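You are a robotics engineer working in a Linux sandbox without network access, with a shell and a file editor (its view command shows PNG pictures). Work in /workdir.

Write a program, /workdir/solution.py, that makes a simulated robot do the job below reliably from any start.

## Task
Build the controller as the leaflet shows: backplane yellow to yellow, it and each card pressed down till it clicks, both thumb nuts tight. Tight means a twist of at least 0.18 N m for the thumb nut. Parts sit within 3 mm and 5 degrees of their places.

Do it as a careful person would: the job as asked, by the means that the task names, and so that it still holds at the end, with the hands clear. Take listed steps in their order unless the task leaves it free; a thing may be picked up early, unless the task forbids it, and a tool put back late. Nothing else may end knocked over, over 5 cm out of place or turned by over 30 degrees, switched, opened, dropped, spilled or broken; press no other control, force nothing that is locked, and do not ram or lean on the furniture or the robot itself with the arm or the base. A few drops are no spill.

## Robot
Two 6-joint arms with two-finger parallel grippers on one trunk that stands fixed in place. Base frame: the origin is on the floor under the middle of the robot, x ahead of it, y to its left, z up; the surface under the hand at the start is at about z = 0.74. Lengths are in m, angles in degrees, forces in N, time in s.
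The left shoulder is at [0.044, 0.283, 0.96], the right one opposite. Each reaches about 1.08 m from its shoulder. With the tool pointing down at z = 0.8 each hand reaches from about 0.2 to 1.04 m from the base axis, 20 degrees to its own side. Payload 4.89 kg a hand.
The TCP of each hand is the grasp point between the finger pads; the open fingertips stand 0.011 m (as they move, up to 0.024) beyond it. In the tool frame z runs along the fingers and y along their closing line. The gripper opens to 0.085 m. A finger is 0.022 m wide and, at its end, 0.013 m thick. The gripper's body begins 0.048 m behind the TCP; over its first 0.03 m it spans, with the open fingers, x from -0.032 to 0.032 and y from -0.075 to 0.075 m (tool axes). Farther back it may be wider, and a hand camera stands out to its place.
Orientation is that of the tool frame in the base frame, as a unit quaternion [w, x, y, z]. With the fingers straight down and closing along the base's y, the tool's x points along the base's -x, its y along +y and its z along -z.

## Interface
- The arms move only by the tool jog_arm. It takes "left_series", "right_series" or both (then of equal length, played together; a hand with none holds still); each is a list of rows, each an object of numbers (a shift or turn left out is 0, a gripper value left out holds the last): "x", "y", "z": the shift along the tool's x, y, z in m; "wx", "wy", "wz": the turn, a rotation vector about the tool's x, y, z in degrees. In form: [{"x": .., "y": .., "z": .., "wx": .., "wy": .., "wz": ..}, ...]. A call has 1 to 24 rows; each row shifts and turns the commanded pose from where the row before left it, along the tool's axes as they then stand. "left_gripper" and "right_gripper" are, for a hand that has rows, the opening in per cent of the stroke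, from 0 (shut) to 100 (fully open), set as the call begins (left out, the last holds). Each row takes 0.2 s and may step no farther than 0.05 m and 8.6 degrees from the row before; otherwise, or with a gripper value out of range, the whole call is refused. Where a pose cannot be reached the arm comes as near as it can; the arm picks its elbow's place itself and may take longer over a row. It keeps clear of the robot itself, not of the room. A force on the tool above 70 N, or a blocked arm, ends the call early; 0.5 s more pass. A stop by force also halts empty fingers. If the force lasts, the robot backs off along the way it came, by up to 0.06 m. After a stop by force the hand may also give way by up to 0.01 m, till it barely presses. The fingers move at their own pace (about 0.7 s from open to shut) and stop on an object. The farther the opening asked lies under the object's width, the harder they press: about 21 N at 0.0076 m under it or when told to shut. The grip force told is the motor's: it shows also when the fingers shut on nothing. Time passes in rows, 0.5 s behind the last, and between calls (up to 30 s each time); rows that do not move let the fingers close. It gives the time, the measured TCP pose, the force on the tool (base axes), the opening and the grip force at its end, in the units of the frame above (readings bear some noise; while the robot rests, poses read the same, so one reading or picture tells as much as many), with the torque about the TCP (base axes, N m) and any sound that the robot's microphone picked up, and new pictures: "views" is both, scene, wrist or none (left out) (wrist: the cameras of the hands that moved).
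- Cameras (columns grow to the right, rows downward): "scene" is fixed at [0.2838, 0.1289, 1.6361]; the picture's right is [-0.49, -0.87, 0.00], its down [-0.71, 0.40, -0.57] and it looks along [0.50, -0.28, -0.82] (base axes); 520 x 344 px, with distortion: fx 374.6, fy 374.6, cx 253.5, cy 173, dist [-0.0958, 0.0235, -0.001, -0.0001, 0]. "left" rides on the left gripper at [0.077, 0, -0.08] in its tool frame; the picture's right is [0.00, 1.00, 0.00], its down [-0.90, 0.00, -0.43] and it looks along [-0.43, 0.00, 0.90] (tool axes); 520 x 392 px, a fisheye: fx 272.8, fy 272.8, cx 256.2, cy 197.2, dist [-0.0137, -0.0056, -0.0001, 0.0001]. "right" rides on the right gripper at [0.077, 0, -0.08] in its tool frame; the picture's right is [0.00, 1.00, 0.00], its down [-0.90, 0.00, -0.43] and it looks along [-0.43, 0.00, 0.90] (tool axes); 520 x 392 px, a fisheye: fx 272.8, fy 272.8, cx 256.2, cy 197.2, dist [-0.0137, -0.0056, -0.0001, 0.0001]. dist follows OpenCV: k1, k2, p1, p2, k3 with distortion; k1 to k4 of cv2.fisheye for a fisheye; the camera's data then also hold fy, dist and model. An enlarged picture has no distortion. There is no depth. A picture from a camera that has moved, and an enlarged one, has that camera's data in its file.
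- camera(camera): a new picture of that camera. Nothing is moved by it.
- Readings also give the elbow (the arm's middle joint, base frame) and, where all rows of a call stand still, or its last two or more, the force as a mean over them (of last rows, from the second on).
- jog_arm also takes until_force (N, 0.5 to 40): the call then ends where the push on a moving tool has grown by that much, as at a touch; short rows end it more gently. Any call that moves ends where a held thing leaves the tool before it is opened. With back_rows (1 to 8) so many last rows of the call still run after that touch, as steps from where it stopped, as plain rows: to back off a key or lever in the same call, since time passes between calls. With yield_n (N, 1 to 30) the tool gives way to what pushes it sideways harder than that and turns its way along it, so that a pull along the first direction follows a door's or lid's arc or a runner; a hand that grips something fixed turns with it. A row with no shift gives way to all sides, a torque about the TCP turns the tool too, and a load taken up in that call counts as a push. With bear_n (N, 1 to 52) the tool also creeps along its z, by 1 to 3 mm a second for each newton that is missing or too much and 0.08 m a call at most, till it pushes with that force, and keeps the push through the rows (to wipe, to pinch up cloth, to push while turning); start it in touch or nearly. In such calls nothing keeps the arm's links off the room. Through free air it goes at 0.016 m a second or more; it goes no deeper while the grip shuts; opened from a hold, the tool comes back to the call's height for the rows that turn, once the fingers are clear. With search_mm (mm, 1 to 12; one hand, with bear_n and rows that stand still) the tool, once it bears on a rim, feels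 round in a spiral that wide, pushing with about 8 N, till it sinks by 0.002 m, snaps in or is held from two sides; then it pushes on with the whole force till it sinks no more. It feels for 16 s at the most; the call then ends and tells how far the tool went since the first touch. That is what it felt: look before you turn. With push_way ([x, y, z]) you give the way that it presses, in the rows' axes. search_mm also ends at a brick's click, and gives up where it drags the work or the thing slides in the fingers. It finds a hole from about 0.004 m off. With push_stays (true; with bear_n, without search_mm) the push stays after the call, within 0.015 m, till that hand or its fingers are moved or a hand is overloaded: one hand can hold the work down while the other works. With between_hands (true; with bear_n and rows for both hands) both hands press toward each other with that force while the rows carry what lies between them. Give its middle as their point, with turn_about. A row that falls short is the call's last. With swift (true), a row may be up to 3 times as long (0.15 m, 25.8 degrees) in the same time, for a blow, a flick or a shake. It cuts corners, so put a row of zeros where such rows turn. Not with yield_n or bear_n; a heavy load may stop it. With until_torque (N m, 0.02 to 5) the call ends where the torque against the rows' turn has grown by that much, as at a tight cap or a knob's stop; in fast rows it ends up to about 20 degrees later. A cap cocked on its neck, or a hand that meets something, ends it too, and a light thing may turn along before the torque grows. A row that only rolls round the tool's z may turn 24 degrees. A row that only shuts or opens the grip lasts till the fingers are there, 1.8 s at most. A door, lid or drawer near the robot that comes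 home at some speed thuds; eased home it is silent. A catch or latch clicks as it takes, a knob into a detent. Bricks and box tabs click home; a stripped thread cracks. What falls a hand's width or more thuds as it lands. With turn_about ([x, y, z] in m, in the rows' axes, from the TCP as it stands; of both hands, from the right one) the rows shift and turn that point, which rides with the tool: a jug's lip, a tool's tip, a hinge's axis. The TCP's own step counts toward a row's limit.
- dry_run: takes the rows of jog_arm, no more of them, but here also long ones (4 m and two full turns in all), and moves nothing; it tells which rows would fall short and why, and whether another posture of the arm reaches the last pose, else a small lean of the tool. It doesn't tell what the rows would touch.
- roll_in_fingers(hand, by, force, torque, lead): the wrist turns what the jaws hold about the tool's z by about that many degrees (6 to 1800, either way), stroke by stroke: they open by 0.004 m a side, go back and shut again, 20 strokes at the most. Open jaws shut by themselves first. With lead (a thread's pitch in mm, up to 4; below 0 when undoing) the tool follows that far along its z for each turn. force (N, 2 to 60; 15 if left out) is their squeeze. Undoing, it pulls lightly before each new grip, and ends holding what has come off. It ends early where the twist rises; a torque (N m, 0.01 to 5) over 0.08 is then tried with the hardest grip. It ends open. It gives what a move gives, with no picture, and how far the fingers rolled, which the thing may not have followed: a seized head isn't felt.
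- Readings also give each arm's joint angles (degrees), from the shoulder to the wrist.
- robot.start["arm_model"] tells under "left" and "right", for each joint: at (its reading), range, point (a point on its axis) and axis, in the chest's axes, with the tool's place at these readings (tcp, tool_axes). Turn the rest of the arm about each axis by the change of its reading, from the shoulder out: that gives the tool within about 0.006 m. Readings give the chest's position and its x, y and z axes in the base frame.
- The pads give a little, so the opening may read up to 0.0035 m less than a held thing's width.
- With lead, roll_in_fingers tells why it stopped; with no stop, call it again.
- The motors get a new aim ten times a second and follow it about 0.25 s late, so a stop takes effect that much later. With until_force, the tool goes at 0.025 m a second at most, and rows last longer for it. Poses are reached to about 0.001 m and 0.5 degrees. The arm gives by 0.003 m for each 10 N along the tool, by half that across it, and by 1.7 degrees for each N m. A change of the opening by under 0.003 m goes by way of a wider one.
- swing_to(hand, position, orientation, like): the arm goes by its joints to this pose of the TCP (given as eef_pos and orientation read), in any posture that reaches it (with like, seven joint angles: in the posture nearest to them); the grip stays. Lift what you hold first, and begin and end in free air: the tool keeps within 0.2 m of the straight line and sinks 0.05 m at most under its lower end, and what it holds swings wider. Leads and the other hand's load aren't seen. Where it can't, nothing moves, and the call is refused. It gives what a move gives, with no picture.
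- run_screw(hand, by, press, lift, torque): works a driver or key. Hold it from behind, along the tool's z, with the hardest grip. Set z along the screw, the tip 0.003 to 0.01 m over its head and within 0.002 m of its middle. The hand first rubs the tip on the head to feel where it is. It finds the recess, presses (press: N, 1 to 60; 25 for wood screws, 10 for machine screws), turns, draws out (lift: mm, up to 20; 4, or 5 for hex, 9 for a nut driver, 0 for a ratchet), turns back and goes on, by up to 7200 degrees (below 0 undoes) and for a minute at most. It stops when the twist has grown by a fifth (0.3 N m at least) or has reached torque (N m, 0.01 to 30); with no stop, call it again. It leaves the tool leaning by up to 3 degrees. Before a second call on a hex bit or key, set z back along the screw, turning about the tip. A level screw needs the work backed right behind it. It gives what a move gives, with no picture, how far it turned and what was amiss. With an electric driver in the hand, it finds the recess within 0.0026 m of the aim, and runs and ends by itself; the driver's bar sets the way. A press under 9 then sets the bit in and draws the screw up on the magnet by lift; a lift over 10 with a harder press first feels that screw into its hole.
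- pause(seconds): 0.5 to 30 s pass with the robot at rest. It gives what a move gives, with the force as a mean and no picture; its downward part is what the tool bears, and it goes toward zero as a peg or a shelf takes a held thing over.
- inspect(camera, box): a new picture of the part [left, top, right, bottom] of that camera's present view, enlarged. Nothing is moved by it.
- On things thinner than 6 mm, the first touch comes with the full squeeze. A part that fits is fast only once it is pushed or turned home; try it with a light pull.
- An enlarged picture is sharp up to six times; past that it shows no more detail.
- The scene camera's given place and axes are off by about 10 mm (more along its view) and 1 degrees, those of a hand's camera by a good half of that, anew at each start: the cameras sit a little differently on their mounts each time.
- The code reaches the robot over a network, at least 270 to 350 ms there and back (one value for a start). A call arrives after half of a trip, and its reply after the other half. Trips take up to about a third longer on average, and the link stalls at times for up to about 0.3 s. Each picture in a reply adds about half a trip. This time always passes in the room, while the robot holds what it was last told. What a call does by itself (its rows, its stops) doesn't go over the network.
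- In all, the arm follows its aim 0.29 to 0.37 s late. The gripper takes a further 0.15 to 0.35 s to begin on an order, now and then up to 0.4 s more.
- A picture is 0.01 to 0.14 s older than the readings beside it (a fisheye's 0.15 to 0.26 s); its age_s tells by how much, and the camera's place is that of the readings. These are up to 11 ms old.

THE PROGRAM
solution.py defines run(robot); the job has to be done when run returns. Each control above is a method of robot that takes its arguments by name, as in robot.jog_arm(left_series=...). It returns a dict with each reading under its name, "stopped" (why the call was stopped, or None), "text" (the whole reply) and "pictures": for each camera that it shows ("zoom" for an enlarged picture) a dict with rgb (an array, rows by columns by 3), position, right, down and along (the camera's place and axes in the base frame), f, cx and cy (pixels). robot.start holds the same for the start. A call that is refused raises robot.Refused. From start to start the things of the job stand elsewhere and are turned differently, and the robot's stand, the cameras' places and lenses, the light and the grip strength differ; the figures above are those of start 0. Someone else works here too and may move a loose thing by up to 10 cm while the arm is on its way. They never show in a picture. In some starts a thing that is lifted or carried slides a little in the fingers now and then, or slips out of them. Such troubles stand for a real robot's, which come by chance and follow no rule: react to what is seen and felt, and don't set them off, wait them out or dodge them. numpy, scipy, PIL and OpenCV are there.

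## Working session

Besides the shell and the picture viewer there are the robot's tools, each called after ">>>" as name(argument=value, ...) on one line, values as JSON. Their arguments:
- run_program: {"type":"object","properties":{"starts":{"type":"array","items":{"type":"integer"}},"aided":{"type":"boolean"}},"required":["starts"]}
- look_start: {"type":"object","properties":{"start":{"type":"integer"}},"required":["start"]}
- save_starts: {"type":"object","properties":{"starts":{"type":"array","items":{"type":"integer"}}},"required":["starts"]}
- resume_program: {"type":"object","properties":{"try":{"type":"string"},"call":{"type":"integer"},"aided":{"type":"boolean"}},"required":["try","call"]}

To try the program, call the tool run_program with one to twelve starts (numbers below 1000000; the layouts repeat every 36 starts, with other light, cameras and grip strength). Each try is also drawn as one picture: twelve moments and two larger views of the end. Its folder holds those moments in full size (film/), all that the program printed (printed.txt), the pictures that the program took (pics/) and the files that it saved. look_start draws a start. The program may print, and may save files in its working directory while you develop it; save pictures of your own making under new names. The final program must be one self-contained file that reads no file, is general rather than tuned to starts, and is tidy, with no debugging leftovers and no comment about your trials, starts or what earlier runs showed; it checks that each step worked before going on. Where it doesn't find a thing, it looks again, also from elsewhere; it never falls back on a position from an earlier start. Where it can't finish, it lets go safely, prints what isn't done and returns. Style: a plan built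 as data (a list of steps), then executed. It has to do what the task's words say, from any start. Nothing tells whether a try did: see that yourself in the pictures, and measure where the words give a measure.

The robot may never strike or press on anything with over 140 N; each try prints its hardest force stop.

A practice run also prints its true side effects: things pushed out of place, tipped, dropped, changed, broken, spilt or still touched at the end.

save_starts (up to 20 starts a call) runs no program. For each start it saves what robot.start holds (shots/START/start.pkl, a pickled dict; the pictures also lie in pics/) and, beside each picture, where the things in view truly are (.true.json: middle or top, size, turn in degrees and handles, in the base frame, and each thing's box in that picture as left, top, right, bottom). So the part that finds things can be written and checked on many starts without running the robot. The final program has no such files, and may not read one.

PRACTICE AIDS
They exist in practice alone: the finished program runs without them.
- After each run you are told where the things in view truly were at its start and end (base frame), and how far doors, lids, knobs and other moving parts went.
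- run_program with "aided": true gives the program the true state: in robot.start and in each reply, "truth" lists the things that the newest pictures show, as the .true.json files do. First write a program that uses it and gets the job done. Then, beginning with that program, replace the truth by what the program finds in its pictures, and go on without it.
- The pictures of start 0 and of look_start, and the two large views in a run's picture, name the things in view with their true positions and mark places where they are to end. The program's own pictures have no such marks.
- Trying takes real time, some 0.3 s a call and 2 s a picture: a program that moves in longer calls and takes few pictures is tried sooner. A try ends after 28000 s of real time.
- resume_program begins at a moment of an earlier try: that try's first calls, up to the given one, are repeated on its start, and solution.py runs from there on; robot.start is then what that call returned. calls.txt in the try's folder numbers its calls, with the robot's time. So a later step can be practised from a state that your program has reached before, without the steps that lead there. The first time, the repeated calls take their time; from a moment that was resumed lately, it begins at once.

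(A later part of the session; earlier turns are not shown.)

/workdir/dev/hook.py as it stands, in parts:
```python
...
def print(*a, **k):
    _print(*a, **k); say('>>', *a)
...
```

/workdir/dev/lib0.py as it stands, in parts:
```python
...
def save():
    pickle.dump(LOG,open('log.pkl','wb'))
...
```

```bash
cd /workdir; sed -n 500,870p solution.py
```

```text
VIEW_DOUBT = (0.5, 0.5, 0.5, 0.1, 0.1, 0.1)
HUES = {"red": (0, 14), "orange": (22, 9), "yellow": (46, 13), "green": (143, 25), "blue": (230, 20)}


class View:
    """A picture of a hand camera, with the pose that the tool had: as commanded, unless it was read well off that."""

    def __init__(self, arm, picture):
        read = pose(*np.multiply(picture["position"], 1000))
        read[:3, :3] = np.transpose([picture["right"], picture["down"], picture["along"]])
        error = offset(arm.T, read @ inv(MOUNT))
        share = norm(error[:3]) ** 2 / (norm(error[:3]) ** 2 + 1.6 ** 2)
        self.arm, self.opening = arm, arm.width
        self.tool = nudged(arm.T, error * np.repeat([share, 0.8], 3))
        self.f, self.centre = picture["f"], np.array([picture["cx"], picture["cy"]])
        self.lens = picture.get("dist") if picture.get("model") == "fisheye" else None
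        self.rgb = cv2.GaussianBlur(picture["rgb"].astype(np.float32), (0, 0), 0.7)
        self.tones = 16 * np.sqrt(self.rgb + 4)

    @property
    def camera(self):
        return self.tool @ self.arm.mount

    def frame_of(self, thing):
        """The thing's pose in the camera's frame."""
        return inv(self.arm.mount) @ thing.pose if thing.holder is self.arm else inv(self.camera) @ thing.place

    def project(self, points):
        flat = points[..., :2] / np.maximum(points[..., 2:], 1e-3)
        if self.lens is not None:
            radius = np.maximum(np.linalg.norm(flat, axis=-1, keepdims=True), 1e-9)
            angle = np.arctan(radius)
            flat = flat / radius * angle * np.polyval(np.r_[self.lens[::-1], 1], angle ** 2)
        return flat * self.f + self.centre

    def within(self, pixels, margin=3):
        inside = ((pixels > margin) & (pixels < np.array(self.rgb.shape[1::-1]) - 1 - margin)).all(-1)
        return inside if self.lens is None else inside & (np.linalg.norm(pixels - self.centre, axis=-1) < 270)

    def clear(self, points, things):
        """Which of the points (camera frame) neither the things nor the hand hide."""
        seen = ~hidden(apply(self.arm.mount, points), self.arm.mount[:3, 3], hand_in_view(self.opening))
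        for thing in things:
            back = inv(self.frame_of(thing))
            local = apply(back, points)
            behind = seen & hidden(local, back[:3, 3], thing.shape.bounds[None])
            if behind.any():
                seen[behind] = ~hidden(local[behind], back[:3, 3], thing.shape.boxes)
        return seen

    def shows(self, points, things):
        """The pixels of the points (camera frame), and which of them are in sight."""
        pixels = self.project(points)
        seen = self.within(pixels)
        seen[seen] = self.clear(points[seen], things)
        return pixels, seen

    def likeness(self, colour):
        """How much each pixel has that colour, from 0 to 1, judged against the table's. Glare makes a hue vague."""
        hue, tint, light = cv2.split(cv2.cvtColor(self.rgb / self.arm.table_colour, cv2.COLOR_RGB2HSV))
        if colour in HUES:
            (middle, width), glare = HUES[colour], ramp(self.rgb[..., :2].min(2), 225, 245)
            return np.exp(-(wrap(hue - middle) / (width + 26 * glare)) ** 2) * ramp(tint, 0.08, 0.3)
        grey = ramp(tint, 0.3, 0.15)
        if colour == "dark":
            return grey * ramp(light, 0.75, 0.55)
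        if colour == "white":
            return grey * ramp(light, 0.85, 1.15)
        spread = np.abs(light - cv2.blur(light, (3, 3))) if colour == "even" else cv2.blur(
            np.abs(light - cv2.blur(light, (5, 5))), (3, 3))
        even = ramp(spread, 0.04, 0.01) * ramp(light, 0.5, 0.7)
        return even * (grey if colour == "even" else ramp(tint, 0.1, 0.05))


def ramp(value, zero, one):
    return np.clip((value - zero) / (one - zero), 0, 1)


def disc(size):
    return cv2.getStructuringElement(cv2.MORPH_ELLIPSE, (round(size) | 1,) * 2)


def sample(image, pixels):
    grid = np.ascontiguousarray(pixels, np.float32).reshape(len(pixels), -1, 2)
    return cv2.remap(image, grid, None, cv2.INTER_LINEAR, borderMode=cv2.BORDER_REPLICATE).reshape(
        pixels.shape[:-1] + image.shape[2:])


class Trace:
    """The pieces of edge that a view shows of a thing and of what it holds, and the picture's edges beside each."""

    def __init__(self, view, thing, things, reach):
        self.view, self.thing, self.frame = view, thing, view.frame_of(thing) @ thing.pivot
        riders = [apply(rider.pose, rider.shape.pieces) for rider in things if rider.holder is thing]
        ends = apply(view.frame_of(thing), np.concatenate([thing.shape.pieces] + riders))
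        pixels = view.project(ends)
        run = pixels[:, 1] - pixels[:, 0]
        shown = view.within(pixels).all(1) & (np.linalg.norm(run, axis=1) > 2)
        if thing.shape is not PADS:
            shown[shown] = view.clear(ends[shown].reshape(-1, 3), things).reshape(-1, 2).all(1)
        self.count = int(shown.sum())
        if not self.count:
            return
        self.points, pixels, run = ends[shown].mean(1), pixels[shown], run[shown]
        normal = run[:, ::-1] * [-1, 1] / np.linalg.norm(run, axis=1, keepdims=True)
        middle = view.project(self.points)
        self.slope = np.stack([((view.project(self.points + 0.01 * axis) - middle) * normal).sum(1) / 0.01
                               for axis in np.eye(3)], 1)
        self.worth = np.ones(self.count)
        if thing.holder is view.arm and thing.shape is not PADS:
            # An edge that is seen nearly from the pads' plane tells nothing of a slide along them.
            own = self.slope @ self.frame[:3, :3]
            own *= np.abs(own) > 0.14 * lengths(own)[:, None]
            self.slope, self.worth = own @ self.frame[:3, :3].T, np.where(own[:, ::2].any(1), 1, 0.3)
        beside = np.arange(-reach - 1.0, reach + 1.1, 0.5)
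        strip = (middle[:, None, None] + run[:, None, None] * np.linspace(-0.5, 0.5, 7)[:, None, None]
                 + normal[:, None, None] * beside[:, None])
        profile = sample(view.tones, strip).mean(1)
        steep = np.linalg.norm(profile[:, 2:] - profile[:, :-2], axis=2)
        before, here, after = steep[:, :-2], steep[:, 1:-1], steep[:, 2:]
        self.strength = np.minimum(here / 14, 1) * ((here >= before) & (here > after) & (here > 2.5))
        self.beside = beside[2:-2] + np.clip(0.25 * (before - after) / np.minimum(before - 2 * here + after, -1e-6),
                                             -0.25, 0.25)
        self.reach = reach

    def lever(self, frame):
        """Pixels that each piece moves for a twist of its thing in that frame (given in the camera's)."""
        slope = self.slope @ frame[:3, :3]
        return np.c_[slope, np.radians(np.cross(apply(inv(frame), self.points), slope))]

    def nearest(self):
        """How far beside each piece its edge lies, and how plain that is."""
        best = (np.sqrt(self.strength) * np.exp(-2 * (self.beside / self.reach) ** 2)).argmax(1)
        rows = np.arange(self.count)
        return self.beside[rows, best], self.strength[rows, best]

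    def votes(self, twists):
        """How many pieces meet an edge after each of these twists of the thing."""
        echo = cv2.GaussianBlur(self.strength.astype(np.float32), (0, 0), 2.5, sigmaY=0.01)
        echo = np.pad(echo - echo.mean(1, keepdims=True), ((0, 0), (1, 1)))
        shifts = (twists @ self.lever(self.frame).T).astype(np.float32)
        columns = np.clip(np.rint(2 * shifts + echo.shape[1] // 2), 0, echo.shape[1] - 1).astype(np.int16)
        return echo[np.arange(self.count), columns].sum(1)


def traces_of(views, wanted, things, reach):
    traces = [Trace(view, thing, things, reach) for view in views for thing in wanted]
    return [trace for trace in traces if trace.count]


def sweep(view, thing, things, spans, count=1):
    """Poses of the thing, within spans about its pivot, at which many of its edges meet the picture's."""
    spans = np.array(spans, float)
    probe = Trace(view, thing, things, 1)
    if not probe.count:
        return [thing.pose]
    pixels = np.abs(probe.lever(probe.frame))[probe.worth == probe.worth.max()] * spans
    steps = np.minimum(np.ceil(np.percentile(pixels, 75, axis=0) / 1.5), 15).astype(int)
    grid = np.array(list(itertools.product(*(np.arange(-n, n + 1) for n in steps))))
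    shares = grid / np.maximum(steps, 1)
    trace = Trace(view, thing, things, int(min(np.percentile(pixels.sum(1), 90), 70)) + 3)
    votes = trace.votes(shares * spans)
    votes, poses = votes - 0.03 * votes.max() * (shares ** 2).sum(1), []
    for _ in range(count):
        best = votes.argmax()
        poses.append(thing.twisted(spans * shares[best]))
        votes[np.abs(grid - grid[best]).max(1) < 3] = -np.inf
    return poses


def fit(views, wanted, things, reaches=(5, 4, 3, 2, 2), mount_doubt=None):
    """Moves the wanted things, each within its doubt, till their edges lie on those of the views.

    With mount_doubt the camera's mount and the views' poses are fitted too.
    """
    doubts = list(wanted.values())
    if mount_doubt is not None:
        doubts += [VIEW_DOUBT] * len(views) + [mount_doubt]
    prior = np.diag(np.maximum(np.concatenate(doubts), 1e-4) ** -2.0)
    moved = np.zeros(len(prior))
    for reach in reaches:
        traces = traces_of(views, wanted, things, reach)
        if not traces:
            return
        blocks = []
        for trace in traces:
            block = np.zeros((trace.count, len(doubts), 6))
            block[:, list(wanted).index(trace.thing)] = trace.lever(trace.frame)
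            if mount_doubt is not None:
                block[:, -1] = -trace.lever(np.eye(4))
                if trace.thing.holder is not trace.view.arm:
                    block[:, len(wanted) + views.index(trace.view)] = -trace.lever(inv(trace.view.arm.mount))
            blocks.append(block.reshape(trace.count, -1))
        J = np.concatenate(blocks)
        gaps, trust = np.concatenate([trace.nearest() for trace in traces], axis=1)
        step = np.zeros(len(prior))
        for _ in range(6):
            weighted = J.T * trust / (1 + ((gaps - J @ step) / (0.22 * reach)) ** 2)
            step = np.linalg.solve(weighted @ J + prior, weighted @ gaps - prior @ moved)
        moved += step
        changes = step.reshape(-1, 6)
        for thing, change in zip(wanted, changes):
            thing.pose = thing.twisted(change)
        if mount_doubt is not None:
            for view, change in zip(views, changes[len(wanted):]):
                view.tool = view.tool @ twist(change)
            views[0].arm.mount = views[0].arm.mount @ twist(changes[-1])


def support(views, thing, things):
    """The share of the thing's edges in view that lie on edges of the pictures."""
    found = [(*trace.nearest(), trace.worth, lengths(trace.slope)) for trace in traces_of(views, [thing], things, 3)]
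    gaps, trust, worth, scale = np.concatenate(found + [[[0], [0], [2], [0]]], axis=1)
    return float(np.average((np.abs(gaps) < np.clip(0.35 * scale, 1.2, 2)) * np.minimum(2 * trust, 1), weights=worth))


def best_fit(view, thing, things, rivals, doubt, handicap):
    """Fits the thing from its pose and from the rival ones, and keeps what the view supports best."""
    trials = []
    for thing.pose in [thing.pose] + rivals:
        fit([view], {thing: doubt}, things, (7, 5, 4, 3, 2, 2))
        trials.append((support([view], thing, things) - handicap * bool(trials), thing.pose))
    thing.pose = max(trials, key=lambda trial: trial[0])[1]


def match(view, thing, things, spans, doubt):
    """Moves the thing to the pose within the spans that the view supports best."""
    best_fit(view, thing, things, sweep(view, thing, things, spans, 4), doubt, 0.02)


def match_held(view, part, things):
    """Finds how a part lies in the fingers. Where the view tells little of that, only a few slides are tried."""
    eye = inv(view.frame_of(part))[:3, 3] - part.shape.middle
    if part.shape is NUT or part.step.drop and abs(eye[0]) < norm(eye) / 2:
        slides = pose(*view.tool[2, :3] * (-6, 0, -6)), pose(x=3), pose(x=-3)
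        best_fit(view, part, things, [slide @ part.pose for slide in slides], (2, 0.3, 0.7, 0.2, 1, 0.2), 0.06)
    else:
        match(view, part, things, (5, 0, 7, 0, 6, 0), (2, 0.3, 2, 0.25, 1.5, 0.25))


def colour_match(views, thing, things, default=0):
    """How well the thing's coloured spots agree with the views, by the worst colour in sight; else the default."""
    matches = []
    for colour, points in thing.shape.colours.items():
        values = []
        for view in views:
            pixels, seen = view.shows(apply(view.frame_of(thing), points), things)
            values += list(sample(view.likeness(colour), pixels[:, None])[seen, 0])
        if values:
            matches.append(np.mean(values))
    return float(min(matches, default=default))


def recognised(views, thing, things, least=0.5):
    return support(views, thing, things) > least and colour_match(views, thing, things, 1) > 0.12


def pierced(views, bar, things):
    """Whether the bar's holes, if they are in sight, are darker than the metal beside them."""
    contrasts = {}
    for view, x in itertools.product(views, (-STUD, STUD)):
        points = spots((0.88 * x, 0.92 * x), [0], 9.7) + spots((x - 1.5, x, x + 1.5), (-1.5, 0, 1.5), 9.7)
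        pixels, seen = view.shows(apply(view.frame_of(bar), points), things)
        light = sample(view.rgb, pixels[:, None]).sum((1, 2))
        if seen.all():
            contrasts[x] = max(contrasts.get(x, 0), 1 - light[2:].min() / light[:2].mean())
    return sum(contrasts.values()) >= 0.17 * len(contrasts)


def calibrate(view):
    """Finds where the camera sits on its hand from a view of the open fingers. Tells how well that went."""
    arm = view.arm
    pads = Thing("pads", PADS, np.eye(4), arm)
    trials = []
    for depth in range(-20, 21, 4):
        arm.mount = MOUNT @ pose(z=depth)
        arm.mount = inv(sweep(view, pads, [], (10, 10, 0, 0, 0, 0))[0]) @ arm.mount
        fit([view], {pads: np.zeros(6)}, [], (8, 6, 4, 3, 2, 2), mount_doubt=(3, 3, 3, 0.7, 0.7, 0.7))
        trials.append((support([view], pads, []), arm.mount))
    share, arm.mount = max(trials, key=lambda trial: trial[0])
    return share


# ---------------------------------------------------------------- searching the table

CELL = 3.0
BENCH = np.stack(np.meshgrid(np.arange(480, 1170, CELL), np.arange(-840, 480, CELL), indexing="ij"), -1)


def bench_map(views, things, height, feature):
    """A feature of the views, laid on the level plane at that height and averaged. It is 0 where none sees."""
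    points = np.dstack([BENCH, np.full(BENCH.shape[:2], TABLE + height)])
    total = weights = 0
    for view in views:
        local = apply(inv(view.camera), points)
        coarse = local[1::3, 1::3]
        seen = view.shows(coarse.reshape(-1, 3), things)[1].reshape(coarse.shape[:2])
        weight = cv2.resize(seen.astype(np.float32), BENCH.shape[1::-1]) ** 2 / (local ** 2).sum(2) ** 2
        total, weights = total + weight * feature(view, view.project(local)), weights + weight
    return total / np.maximum(weights, 1e-20)


def edge_feature(view, pixels):
    """Edges as complex numbers: their plainness, turned by twice their direction."""
    tones = sample(view.tones, pixels)
    square = ((cv2.Sobel(tones, -1, 0, 1) + 1j * cv2.Sobel(tones, -1, 1, 0)) ** 2).mean(2)
    return -square / (np.abs(square) + 40 ** 2)


def seen_from_above(shape):
    """The middles and directions of a shape's level edges that show from above, grouped by height."""
    pieces = shape.pieces[np.abs(shape.pieces[:, 0, 2] - shape.pieces[:, 1, 2]) < 0.1]
    pieces = pieces[~hidden(pieces.mean(1) + [0, 0, 0.3], np.array([0, 0, 1e6]), shape.boxes * [1.001, 1.001, 1])]
    pieces = pieces[::max(1, len(pieces) // 120)]
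    middles, runs = pieces.mean(1), pieces[:, 1] - pieces[:, 0]
    return middles, np.exp(2j * np.arctan2(runs[:, 1], runs[:, 0]))


def search(views, shape, things, count):
    """Likely poses of a shape that stands on the table, the best first."""
    middles, directions = seen_from_above(shape)
    levels = np.round(middles[:, 2] / 5) * 5
    edges = {level: bench_map(views, things, level, edge_feature) for level in set(levels)}
    margin = 50
    edges = {level: [np.pad(cv2.GaussianBlur(part.astype(np.float32), (0, 0), 0.7), margin)
                     for part in (image.real, image.imag)] for level, image in edges.items()}
    layers = []
    for colour, points in shape.colours.items():
        image = bench_map(views, things, points[0, 2], lambda view, pixels: sample(view.likeness(colour), pixels))
        layers.append((np.pad(image.astype(np.float32), margin), points, 0.5 / len(points) / len(shape.colours)))
    rows, columns = BENCH.shape[:2]
    best, best_yaw = np.zeros((rows, columns), np.float32), np.zeros((rows, columns))
    for yaw in np.arange(0, 360, 360 if shape is NUT else 2.5):
        score = np.zeros((rows, columns), np.float32)

        def add(image, point, weight):
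            i, j = np.rint(apply(pose(yaw=yaw), point)[:2] / CELL).astype(int) + margin
            cv2.scaleAdd(image[i:i + rows, j:j + columns], weight, score, score)

        for middle, level, direction in zip(middles, levels, directions * np.exp(2j * np.radians(yaw))):
            add(edges[level][0], middle, direction.real / len(middles))
            add(edges[level][1], middle, direction.imag / len(middles))
        for image, points, weight in layers:
            for point in points:
                add(image, point, weight)
        best_yaw[score > best], best = yaw, np.maximum(best, score)
    poses = []
    for _ in range(count):
        cell = np.unravel_index(best.argmax(), best.shape)
        poses.append((float(best[cell]), pose(*BENCH[cell], TABLE, best_yaw[cell])))
        best[np.linalg.norm(BENCH - BENCH[cell], axis=2) < 25] = 0
    return poses


def table_colour(views):
    """The colour of the table, which fills most of the bench."""
    points = np.c_[BENCH[70:160:3, ::3].reshape(-1, 2), np.full(BENCH[70:160:3, ::3].size // 2, TABLE)]
    colours = []
    for view in views:
        pixels, seen = view.shows(apply(inv(view.camera), points), [])
        colours.append(sample(view.rgb, pixels[seen][:, None])[:, 0])
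    return np.median(np.concatenate(colours), axis=0)


# ---------------------------------------------------------------- searching the space around a spot

BINS = 12
LINES = np.array([apply(pose(yaw=137.508 * k), (np.sqrt(1 - z * z), 0, z))      # spread evenly over a half sphere
                  for k, z in enumerate(np.linspace(0, 1, 110))])
```

```bash
cd /workdir; sed -n 1280,1480p solution.py; grep -n -A8 "^LOOKOUTS" solution.py; ls; ls -t dev/*.py tools/*.py 2>/dev/null | head -30; cat runs/040_start271/calls.txt | cut -c1-150
```

```text
# ---------------------------------------------------------------- the bench

ON_TABLE, ANYHOW = (5, 5, 0.05, 0.05, 0.05, 3), (6, 6, 6, 8, 8, 8)
WALL_SLOPE, WALL_STEPS = 1.87, (0, 12, 24, 38, 52, 72, 145)


def block(thing, margin=0):
    """A solid block around the thing."""
    return Thing(thing.name, Shape([thing.shape.bounds + [[-margin], [margin]]], spacing=400), thing.place)


def footprint(shape, inset=0):
    (x0, y0, z0), (x1, y1, z1) = shape.bounds + [[inset], [-inset]]
    return np.array(spots(np.linspace(x0, x1, 7), np.linspace(y0, y1, 3), z0) + spots((x0, x1), (y0, y1), z1))


def grounded(shape, T):
    """The pose moved up or down till the shape touches the table."""
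    return raised(T, TABLE - min(apply(T, corners(b))[:, 2].min() for b in shape.boxes))


class Bench:
    """What lies where."""

    def __init__(self):
        self.cage = Thing("cage", CAGE)
        self.parts = [Thing(step.name, step.shape, step=step) for step in PLAN]
        self.sought = [self.cage, Thing("card rack", LOADED_RACK), Thing("cassette stand", LOADED_STAND),
                       *(part for part in self.parts if part.shape in (BACKPLANE, BAR, NUT))]
        self.things, self.wall = [], []
        self.table = self.clutter = None

    def others(self, *things):
        return [other for other in self.things + self.wall if other not in things]

    def loose(self):
        return [thing for thing in self.things if thing.step and not thing.holder]

    def astray(self):
        """The parts that lie otherwise than they were laid out."""
        return [part for part in self.loose() if part.step.drop or not np.allclose(part.pose, on_table(part.pose))]

    def seated(self):
        return [part for part in self.parts if part.holder is self.cage]

    def to_do(self):
        return [part for part in self.parts if part.holder is not self.cage]

    def lose(self, *parts):
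        """Marks the parts as ones that have to be looked for."""
        for part in parts:
            part.hand_to(None)
            self.things.remove(part)

    def seats(self, part):
        return np.array([self.cage.pose @ pose(part.step.x, 0, part.step.z, spin) for spin in part.step.spins])

    def slots(self, part):
        """The holders and places of the free slots in which the part can stand."""
        slots = [(holder, holder.pose @ pose(x, 0, HOLDER_FLOOR, yaw)) for holder in self.things
                 for x in {RACK: RACK_SLOTS, STAND: STAND_SLOTS}.get(holder.shape, ()) for yaw in ALONG_Y]
        taken = [other.place[:3, 3] for other in self.others(part) if other.step]
        return [(holder, place) for holder, place in slots
                if part.step.drop and lengths(taken - place[:3, 3]).min() > 10]

    def homes(self, part):
        """The free slots, and the seat if it is the part's turn."""
        return self.slots(part) + [(self.cage, seat) for seat in self.seats(part) if part is self.to_do()[0]]

    def straighten(self, part):
        """Puts the part into the slot or seat, or upright on the table, where it very nearly stands so."""
        points = corners(part.shape.bounds)
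        for holder, place in self.homes(part) + [(None, on_table(part.place))]:
            error = offset(place, part.place)
            on_stud = holder and part.shape is NUT and norm(error[:2]) < 6 and -10 < error[2] < 3
            if on_stud or lengths(apply(place, points) - apply(part.place, points)).max() < 7:
                part.pose, part.holder = raised(place, error[2] if on_stud else 0), None
                return part.hand_to(holder)

    # ---- things as they were laid out

    def find(self, views, thing):
        """Searches the table for the thing, which what it holds may hide in part. Tells whether it is there."""
        own = [part for part in self.things if part.holder is thing]
        others, before, found = self.others(thing, *own, *self.wall), thing.pose, []
        things, bar = others + own + [thing], thing.shape is BAR
        for score, thing.pose in search(views, thing.shape, others, 40 if bar else 4):
            if score > (0.4 if own else 0.6) and clearance(thing.shape.boxes, thing.pose, others) > -8:
                fit(views, {thing: ON_TABLE}, things, (7, 5, 4, 3, 2, 2))
                if recognised(views, thing, things, 0.5 - 0.15 * bar) and (not bar or pierced(views, thing, things)):
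                    score += support(views, thing, things) + bar * colour_match(views, thing, things)
                    found.append((score, on_table(thing.pose)))
        thing.pose = max(found, key=lambda entry: entry[0])[1] if found else before
        return bool(found)

    def survey(self, views):
        """Looks for all that is still sought, and maps the table once all is found."""
        for thing in list(self.sought):
            if self.find(views, thing):
                self.sought.remove(thing)
                self.things.append(thing)
                if thing.shape is LOADED_RACK:
                    self.unpack(views, thing, RACK, RACK_SLOTS, list(CARDS.values()), (0, 180))
                elif thing.shape is LOADED_STAND:
                    self.unpack(views, thing, STAND, STAND_SLOTS, (FAN, FILTER), (0,))
        if not self.sought:
            self.map_table(views)

    def unpack(self, views, holder, empty, slots, kinds, spins):
        """Tells by their colours which parts stand in the holder's slots, and which way they face."""
        parts = [part for part in self.parts if part.shape in kinds]
        places, trials = [pose(slot, 0, HOLDER_FLOOR) for slot in slots], []
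        for holder.pose in [holder.pose @ pose(yaw=spin) for spin in spins]:
            matches = np.array([[colour_match(views, replace(part, pose=place, holder=holder), self.things)
                                 for place in places] for part in parts])
            rows, columns = linear_sum_assignment(matches, maximize=True)
            trials.append((matches[rows, columns].sum(), holder.pose, columns))
        _, holder.pose, columns = max(trials, key=lambda trial: trial[0])
        holder.shape = empty
        for part, column in zip(parts, columns):
            part.pose, part.holder = places[column], holder
        self.things += parts

    def bareness(self, views):
        """A map that is above 0 on bare table, below 0 on anything unknown and 0 where the views don't see."""
        blocks = [block(thing, 10) for thing in self.things]
        return bench_map(views, blocks, 0, lambda view, pixels: sample(view.likeness("bare"), pixels) - 0.4)

    def map_table(self, views):
        """Maps the table, and takes whatever stands behind it, such as the leaflet, for a sloping wall."""
        bare = self.bareness(views)
        self.clutter = cv2.dilate((bare < 0).astype(np.uint8), disc(5)) > 0
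        foreign = cv2.morphologyEx((bare < 0).astype(np.uint8), cv2.MORPH_OPEN, np.ones((3, 3)))
        _, labels, stats, _ = cv2.connectedComponentsWithStats(foreign)
        foreign = (labels > 0) & (stats[labels, cv2.CC_STAT_AREA] > 250)
        labels = cv2.connectedComponents((~foreign).astype(np.uint8), connectivity=4)[1]
        begun = np.cumsum((bare > 0.3) | (heights(self.things) > 0), axis=0) > 0
        self.table = (labels == labels[cells(self.cage.pose[:3, 3])]) & begun
        within = cv2.erode(self.table.astype(np.uint8), np.ones((1, 21)))
        behind = foreign & (np.cumsum(within, axis=0) > 60)
        front = np.where(behind, BENCH[..., 0], 1400).min(0)
        usual = median_filter(front, 41)
        front, boxes = minimum_filter(np.clip(front, usual - 12, usual), 5) // 8 * 8, []
        for x, columns in itertools.groupby(zip(front, BENCH[0, :, 1]), lambda column: column[0]):
            ys = [y for _, y in columns]
            boxes += [box((x + back, x + 300), (ys[0] - CELL / 2, ys[-1] + CELL / 2), (0, WALL_SLOPE * further))
                      for back, further in zip(WALL_STEPS, WALL_STEPS[1:]) if x + back < BENCH[-1, 0, 0]]
        self.wall = [Thing("wall", Shape(boxes, spacing=400), pose(z=TABLE))] if boxes else []

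    # ---- parts that have fallen

    def strays(self, views):
        """The middles of the largest patches on the table that were bare, and that no known thing accounts for."""
        foreign = (self.bareness(views) < 0) & self.table & ~self.clutter
        foreign = cv2.morphologyEx(foreign.astype(np.uint8), cv2.MORPH_CLOSE, disc(7))
        _, _, stats, middles = cv2.connectedComponentsWithStats(cv2.morphologyEx(foreign, cv2.MORPH_OPEN, disc(3)))
        largest = np.argsort(-stats[1:, cv2.CC_STAT_AREA])[:3] + 1
        return [np.r_[BENCH[0, 0] + CELL * middles[k, ::-1], TABLE] for k in largest]

    def ranked(self, views, part, starts):
        """The poses to which the part fits from these, the likeliest first, each with its likelihood."""
        things, found = self.things + [part], []
        for part.pose in starts:
            fit(views, {part: ANYHOW}, things, (10, 8, 6, 4, 3, 2, 2))
            found.append((likelihood(views, part, things), part.pose))
        return sorted(found, key=lambda entry: -entry[0])

    def guesses(self, views, part, spot):
        """Where the part may lie near the spot."""
        homes = [place for _, place in self.homes(part) if norm((place[:3, 3] - spot)[:2]) < 80]
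        found = self.ranked(views, part, homes + search_space(views, part.shape, self.things, spot))
        again = [start for _, place in distinct(found, part.shape)[:4] for start in lookalikes(part.shape, place)]
        found = sorted(found + self.ranked(views, part, again), key=lambda entry: -entry[0])
        return [place for score, place in distinct(found, part.shape)[:3] if score > 0.5]

    def confirm(self, views, part, last):
        """Fits the part to close views of its guessed place. Tells whether it is there.

        Where no label tells which way it faces, it is taken to have turned the shorter way from its last pose.
        """
        score, part.pose = self.ranked(views, part, lookalikes(part.shape, part.pose))[0]
        if score < 0.75:
            return False
        if part.shape is BAR and tilt_of(part.pose) > 90:
            part.pose = turned(BAR, part.pose, x=180)
        if part.shape is NUT:
            part.pose = part.pose @ pose(yaw=-np.degrees(np.arctan2(*part.pose[2, :2])))
        votes = label_votes(views, part, self.things) if part.shape in CARDS.values() else 0
        if part.step.drop and votes + 0.002 * np.sum(part.pose[:3, :2] * last[:3, :2]) < 0:
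            part.pose = part.pose @ pose(yaw=180)
        if abs(grounded(part.shape, part.pose) - part.pose).max() < 3:
            part.pose = grounded(part.shape, part.pose)
        self.things.append(part)
        self.straighten(part)
        return True

    # ---- ways through the air

    def course(self, arm, target):
        """Poses that lead from over the tool to over the target. A load stays low, and off the table's edges."""
1767:LOOKOUTS = ({"right": ((760, -260), (760, -520)), "left": ((760, 260), (760, 0))},
1768-            {"left": ((680, -120), (840, 130)), "right": ((840, -130), (840, -400), (660, -620))})
1769-LEANS = ((0, 0), (0, -22), (25, -8), (0, 22), (-25, -8))
1770-MISSES = ((0, 0), (0, 1.5), (0, -1.5), (1.5, 0), (-1.5, 0), (0, 0),
1771-          (2, 2), (-2, -2), (2, -2), (-2, 2), (0, 3), (0, -3), (3, 0), (-3, 0))
1772-STIFFNESS, PITCH = 2.3, 1.0
1773-BAR_DROP = 2            # let go this high, so that the fingertips stay off the cards
1774-
1775-
clean_038.py
clean_039.py
clean_040.py
dev
pics
runs
shots
solution.py
src
src_035
src_037
src_038
src_039
src_040
start0
tools
v
dev/t_271.py
dev/t_263b.py
dev/t_263c.py
dev/t_261.py
dev/t_263.py
dev/t_255.py
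dev/plan_all.py
dev/t_bar2.py
dev/t_res.py
dev/t_rec.py
dev/t_bar.py
dev/inject2.py
dev/hook.py
dev/nutz.py
dev/t_surv.py
dev/t_cage2.py
dev/t_cage.py
dev/person.py
dev/moved.py
dev/surv.py
dev/faces4.py
dev/faces3.py
dev/faces2.py
dev/faces.py
dev/conf.py
dev/held_var2.py
dev/held_sum2.py
dev/held2.py
dev/downs.py
dev/resc.py
1 2.5 s jog_arm
2 2.8 s inspect
3 5.0 s jog_arm
4 8.3 s jog_arm
5 8.8 s inspect
6 12.3 s jog_arm
7 12.7 s camera
8 15.8 s jog_arm
9 16.2 s camera
10 19.2 s jog_arm
11 22.4 s jog_arm
12 22.8 s camera
13 25.9 s jog_arm
14 26.3 s camera
15 58.8 s jog_arm
16 59.2 s camera
17 62.6 s jog_arm
18 63.0 s camera
19 67.1 s jog_arm
20 71.1 s jog_arm
21 71.4 s camera
22 74.6 s jog_arm
23 75.0 s camera
24 78.1 s jog_arm
25 78.5 s camera
26 88.8 s jog_arm
```

```bash
cd /workdir; python -c "
from PIL import Image
import glob
fs=sorted(f for f in glob.glob('runs/040_start271/pics/*.png') if 'zoom' not in f and '000_' not in f)
im=Image.new('RGB',(520*3,392*3))
for i,f in enumerate(fs): im.paste(Image.open(f),(520*(i%3),392*(i//3)))
im.save('/tmp/m271.png')"
```

```text
(no output)
```

View /tmp/m271.png

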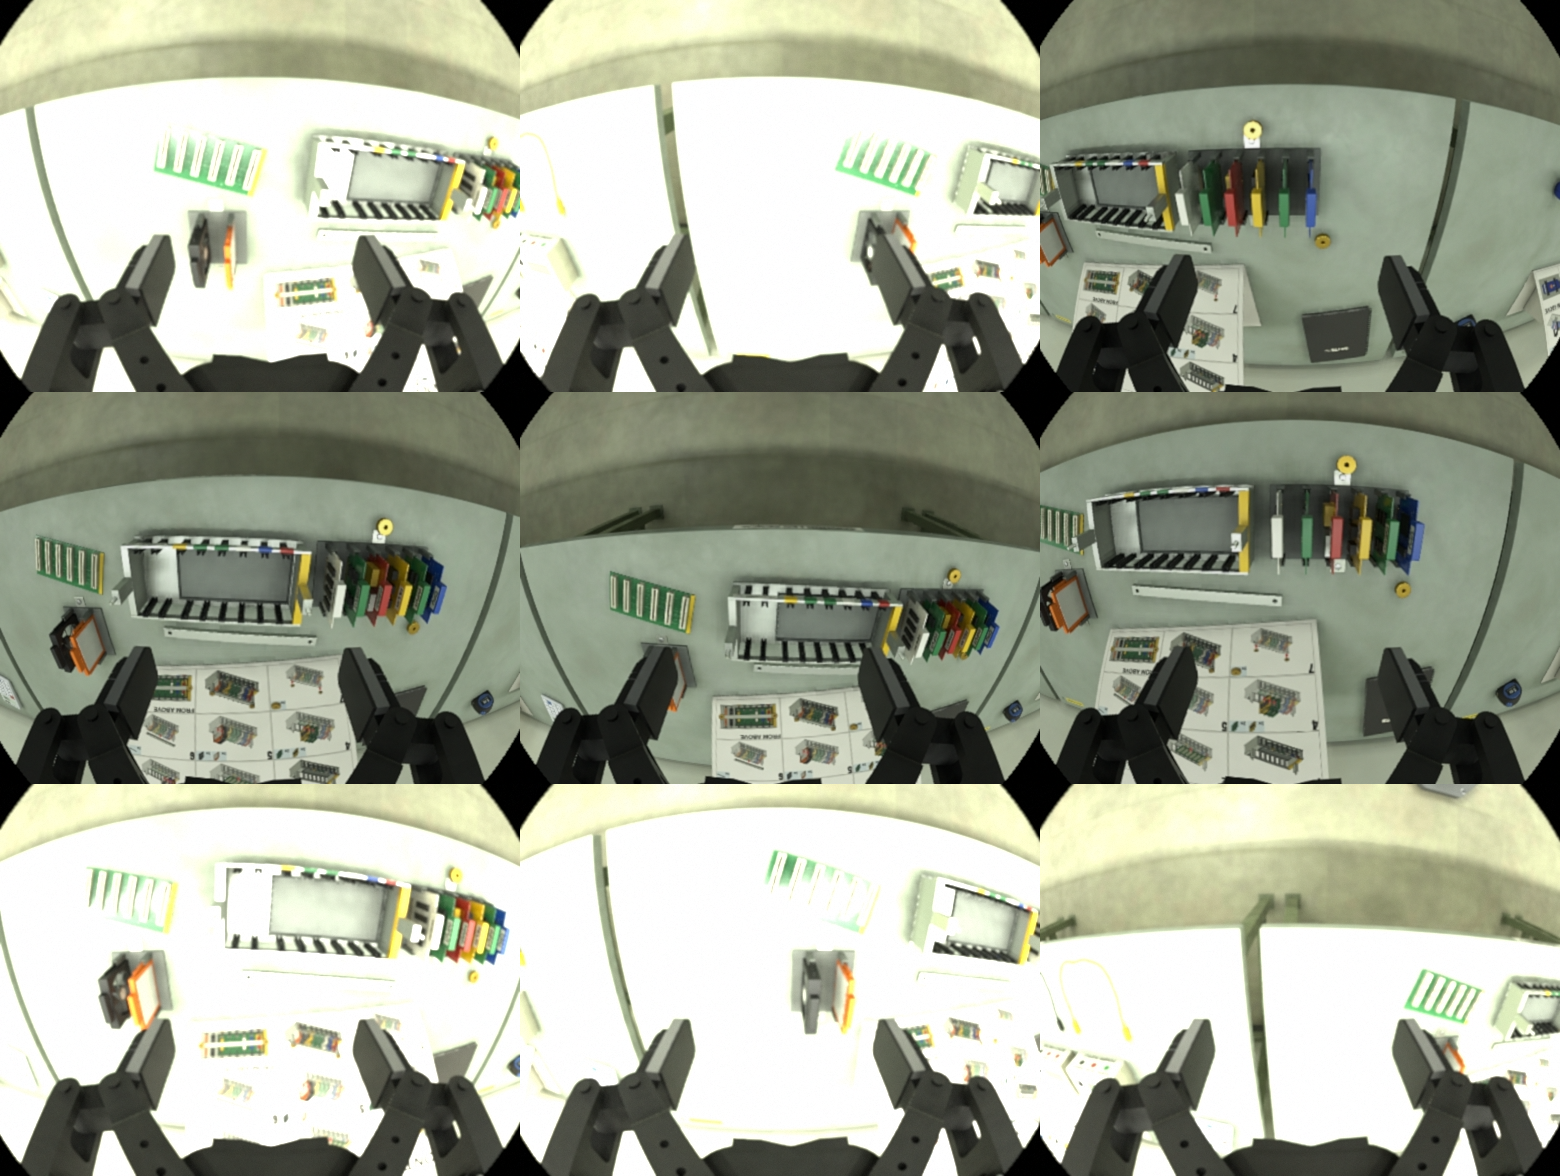

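```bash
cd /workdir; cat dev/t_271.py; ls src tools; sed -n 240,262p solution.py; grep -n "LOADED_STAND\|LOADED_RACK" solution.py; time python dev/t_271.py 2>&1 | tail -30
```

```text
exec(open('/workdir/dev/off.py').read())
def views_of(run):
    arms={s:FakeArm(s) for s in SIDES};V=[];Z=[]
    files=[f for f in sorted(glob.glob(f'/workdir/runs/{run}/pics/*.png')) if '/000_' not in f]
    for k,f in enumerate(files[:11]):
        j=json.load(open(f[:-4]+'.json'));j['rgb']=cv2.imread(f)[:,:,::-1]
        side=SIDES_ORDER[k] if k<2 else f[:-4].split('_')[-1]
        if side=='zoom': break
        a=arms[side];read=pose(*np.multiply(j["position"],1000));read[:3,:3]=np.transpose([j["right"],j["down"],j["along"]]);a.T=read@inv(MOUNT)
        v=View(a,j);v.raw=j['rgb']
        if k<2: print('calibrate',side,round(calibrate(v),2))
        else: V.append(v)
    return arms,V
SIDES_ORDER=('left','right')
if __name__=='__main__':
  arms,V=views_of('040_start271')
  for n in (4,9):
    views=V[:n]
    for a in arms.values(): a.table_colour=table_colour([v for v in views if v.arm is a]);print(a.side,a.table_colour)
    b=Bench();b.survey(views);print('sought',[t.name for t in b.sought])
    for t in b.things:
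        print('  ',t.name,t.place[:3,3].round(),round(yaw_of(t.place)),'sup',round(support(views,t,b.things),2),'col',round(colour_match(views,t,b.things),2))
    st=Thing('s',LOADED_STAND)
    for score,st.pose in search(views,LOADED_STAND,b.things,3):
        things=b.things+[st];fit(views,{st:ON_TABLE},things,(7,5,4,3,2,2))
        print('stand',round(score,2),st.pose[:3,3].round(),round(yaw_of(st.pose)),'sup',round(support(views,st,things),2),[round(support([v],st,things),2) for v in views],'col',round(colour_match(views,st,things),2))
src:
a_geometry.py
b_shapes.py
c_arm.py
d_fitting.py
d_fitting2.py
e_planning.py
f_plan.py
g_bench.py
g_planner.py
h_job.py
z_run.py

tools:
build.py
bx.sh
ed.py
logpics.py
mont.py
tab.py

def holder_shape(length, slots):
    guides = shifted(mirrored("y", box(4.8, (46, 53.8), (4.2, 39))), slots)
    return Shape([box(length, 56, (0, 4.2)), *mirrored("y", box(11.4, (56, 77.3), (0, 2))), *guides],
                 dark=spots([5 - length, 0, length - 5], [-45, -20, 20, 45], 4.2), white=spots([-7, 7], [-72, 72], 2))


def card_shape(colour, parts_depth):
    board, handle = box(0.9, 49.8, (8.5, 73)), box(5.8, 23.6, (69.7, 86.6))
    tab, parts = box(0.9, (-35, 22.5), (0, 8.5)), box((0.9, parts_depth), 33, (17, 56))
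    coloured = (spots([0], [-16, -8, 0, 8, 16], 86.6) + spots([-5.8], [-12, -6, 0, 6, 12], 80)
                + spots([-0.9, 0.9], [-42, 42], 30) + spots([-0.9, 0.9], [-42, 42], 64))
    return Shape([handle, board, tab, parts], outline([handle, board]), 5.0, **{colour: coloured})


def cassette_shape(thickness, colour):
    handle, body = box(min(thickness, 5.9), 23.5, (79.2, 93.4)), box(thickness, 43.8, (0, 79.2))
    coloured = (spots([0], [-16, 0, 16], 93.4) + spots([0], [-35, 35], 79.2)
                + spots([-thickness, thickness], [-40, 40], 10) + spots([-thickness, thickness], [-40, 40], 55))
    return Shape([handle, body, *mirrored("y", box(0.8, (43.8, 50), (2, 69.5)))], spacing=5.0, **{colour: coloured})


def backplane_shape():
296:LOADED_RACK = functools.reduce(lambda rack, slot: rack.holding(CARDS["blue"], slot), RACK_SLOTS, RACK)
297:LOADED_STAND = STAND.holding(FAN, STAND_SLOTS[0]).holding(FILTER, STAND_SLOTS[1], "orange")
1308:        self.sought = [self.cage, Thing("card rack", LOADED_RACK), Thing("cassette stand", LOADED_STAND),
1382:                if thing.shape is LOADED_RACK:
1384:                elif thing.shape is LOADED_STAND:
   red card [838. 179. 745.] -90 sup 0.84 col 0.78
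   blue card [838. 281. 745.] -90 sup 0.87 col 0.92
   white card [838. 111. 745.] -90 sup 0.72 col 0.45
   green card [838. 247. 745.] -90 sup 0.9 col 0.78
   green card [838. 145. 745.] -90 sup 0.86 col 0.76
   yellow card [838. 213. 745.] -90 sup 0.79 col 0.95
   backplane [ 810. -341.  740.] -106 sup 0.52 col 0.42
   retaining bar [953. -25. 740.] 86 sup 0.81 col 0.89
   thumb nut [754. 200. 740.] 0 sup 0.96 col 0.95
   thumb nut [941. 307. 740.] 0 sup 0.89 col 0.87
stand 0.54 [ 954. -331.  740.] -90 sup 0.71 [0.68, 0.67, 0.83, 0.7] col 0.52
stand 0.5 [838. 225. 740.] -92 sup 0.48 [0.44, 0.0, 0.44, 0.54] col 0.0
stand 0.47 [839. 189. 740.] -92 sup 0.52 [0.55, 0.0, 0.47, 0.55] col 0.01
right [254.29 254.35 254.  ]
left [138.45 150.36 130.9 ]
sought ['cassette stand', 'backplane']
   cage [834. -57. 740.] -93 sup 0.63 col 0.93
   card rack [839. 196. 740.] -90 sup 0.78 col 0.69
   red card [838. 179. 745.] -90 sup 0.84 col 0.75
   blue card [839. 281. 745.] -90 sup 0.88 col 0.87
   white card [838. 111. 745.] -90 sup 0.64 col 0.55
   green card [838. 145. 745.] -90 sup 0.82 col 0.75
   green card [839. 247. 745.] -90 sup 0.94 col 0.69
   yellow card [839. 213. 745.] -90 sup 0.8 col 0.93
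   retaining bar [953. -24. 740.] 86 sup 0.74 col 0.9
   thumb nut [941. 307. 740.] 0 sup 0.95 col 0.86
   thumb nut [754. 201. 740.] 0 sup 0.89 col 0.89
stand 0.52 [839. 202. 740.] 89 sup 0.54 [0.53, 0.0, 0.44, 0.52, 0.75, 0.63, 0.44, 0.0, 0.0] col 0.28
stand 0.51 [838. 122. 740.] -90 sup 0.42 [0.47, 0.0, 0.37, 0.48, 0.5, 0.41, 0.28, 0.27, 0.0] col 0.04
stand 0.5 [ 954. -331.  740.] -90 sup 0.68 [0.66, 0.64, 0.81, 0.74, 0.77, 0.78, 0.52, 0.74, 0.4] col 0.47
real	1m44.628s
user	1m40.731s
sys	0m6.601s
```

```bash
cd /workdir; python -c "
from PIL import Image
import glob, numpy as np
rows=[]
for d in sorted(glob.glob('runs/0[34]*_start*')):
    v=[]
    for s in ('left','right'):
        fs=sorted(f for f in glob.glob(d+'/pics/*_%s.png'%s) if '000_' not in f)[:2]
        if not fs: v.append(-1); continue
        v.append(np.mean([(np.array(Image.open(f))[110:230,100:420,:3].min(2)>245).mean() for f in fs]))
    rows.append((max(v),d,np.round(v,2)))
rows.sort(key=lambda r:-r[0])
print(len(rows))
for r in rows[:14]: print(r[1],r[2])
"
```

```text
126
runs/040_start271 [0.   0.68]
runs/039_start255 [0.01 0.05]
runs/038_start255 [0.01 0.05]
runs/037_start237 [0.   0.05]
runs/035_start218 [0.03 0.  ]
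runs/033_start193 [0.   0.03]
runs/032_start183 [0.   0.02]
runs/036_start228 [0.02 0.02]
runs/032_start181 [0.02 0.  ]
runs/036_start235 [0.02 0.  ]
runs/032_start182 [0.02 0.  ]
runs/034_start217 [0.   0.01]
runs/038_start247 [0.   0.01]
runs/032_start190 [0.   0.01]
```

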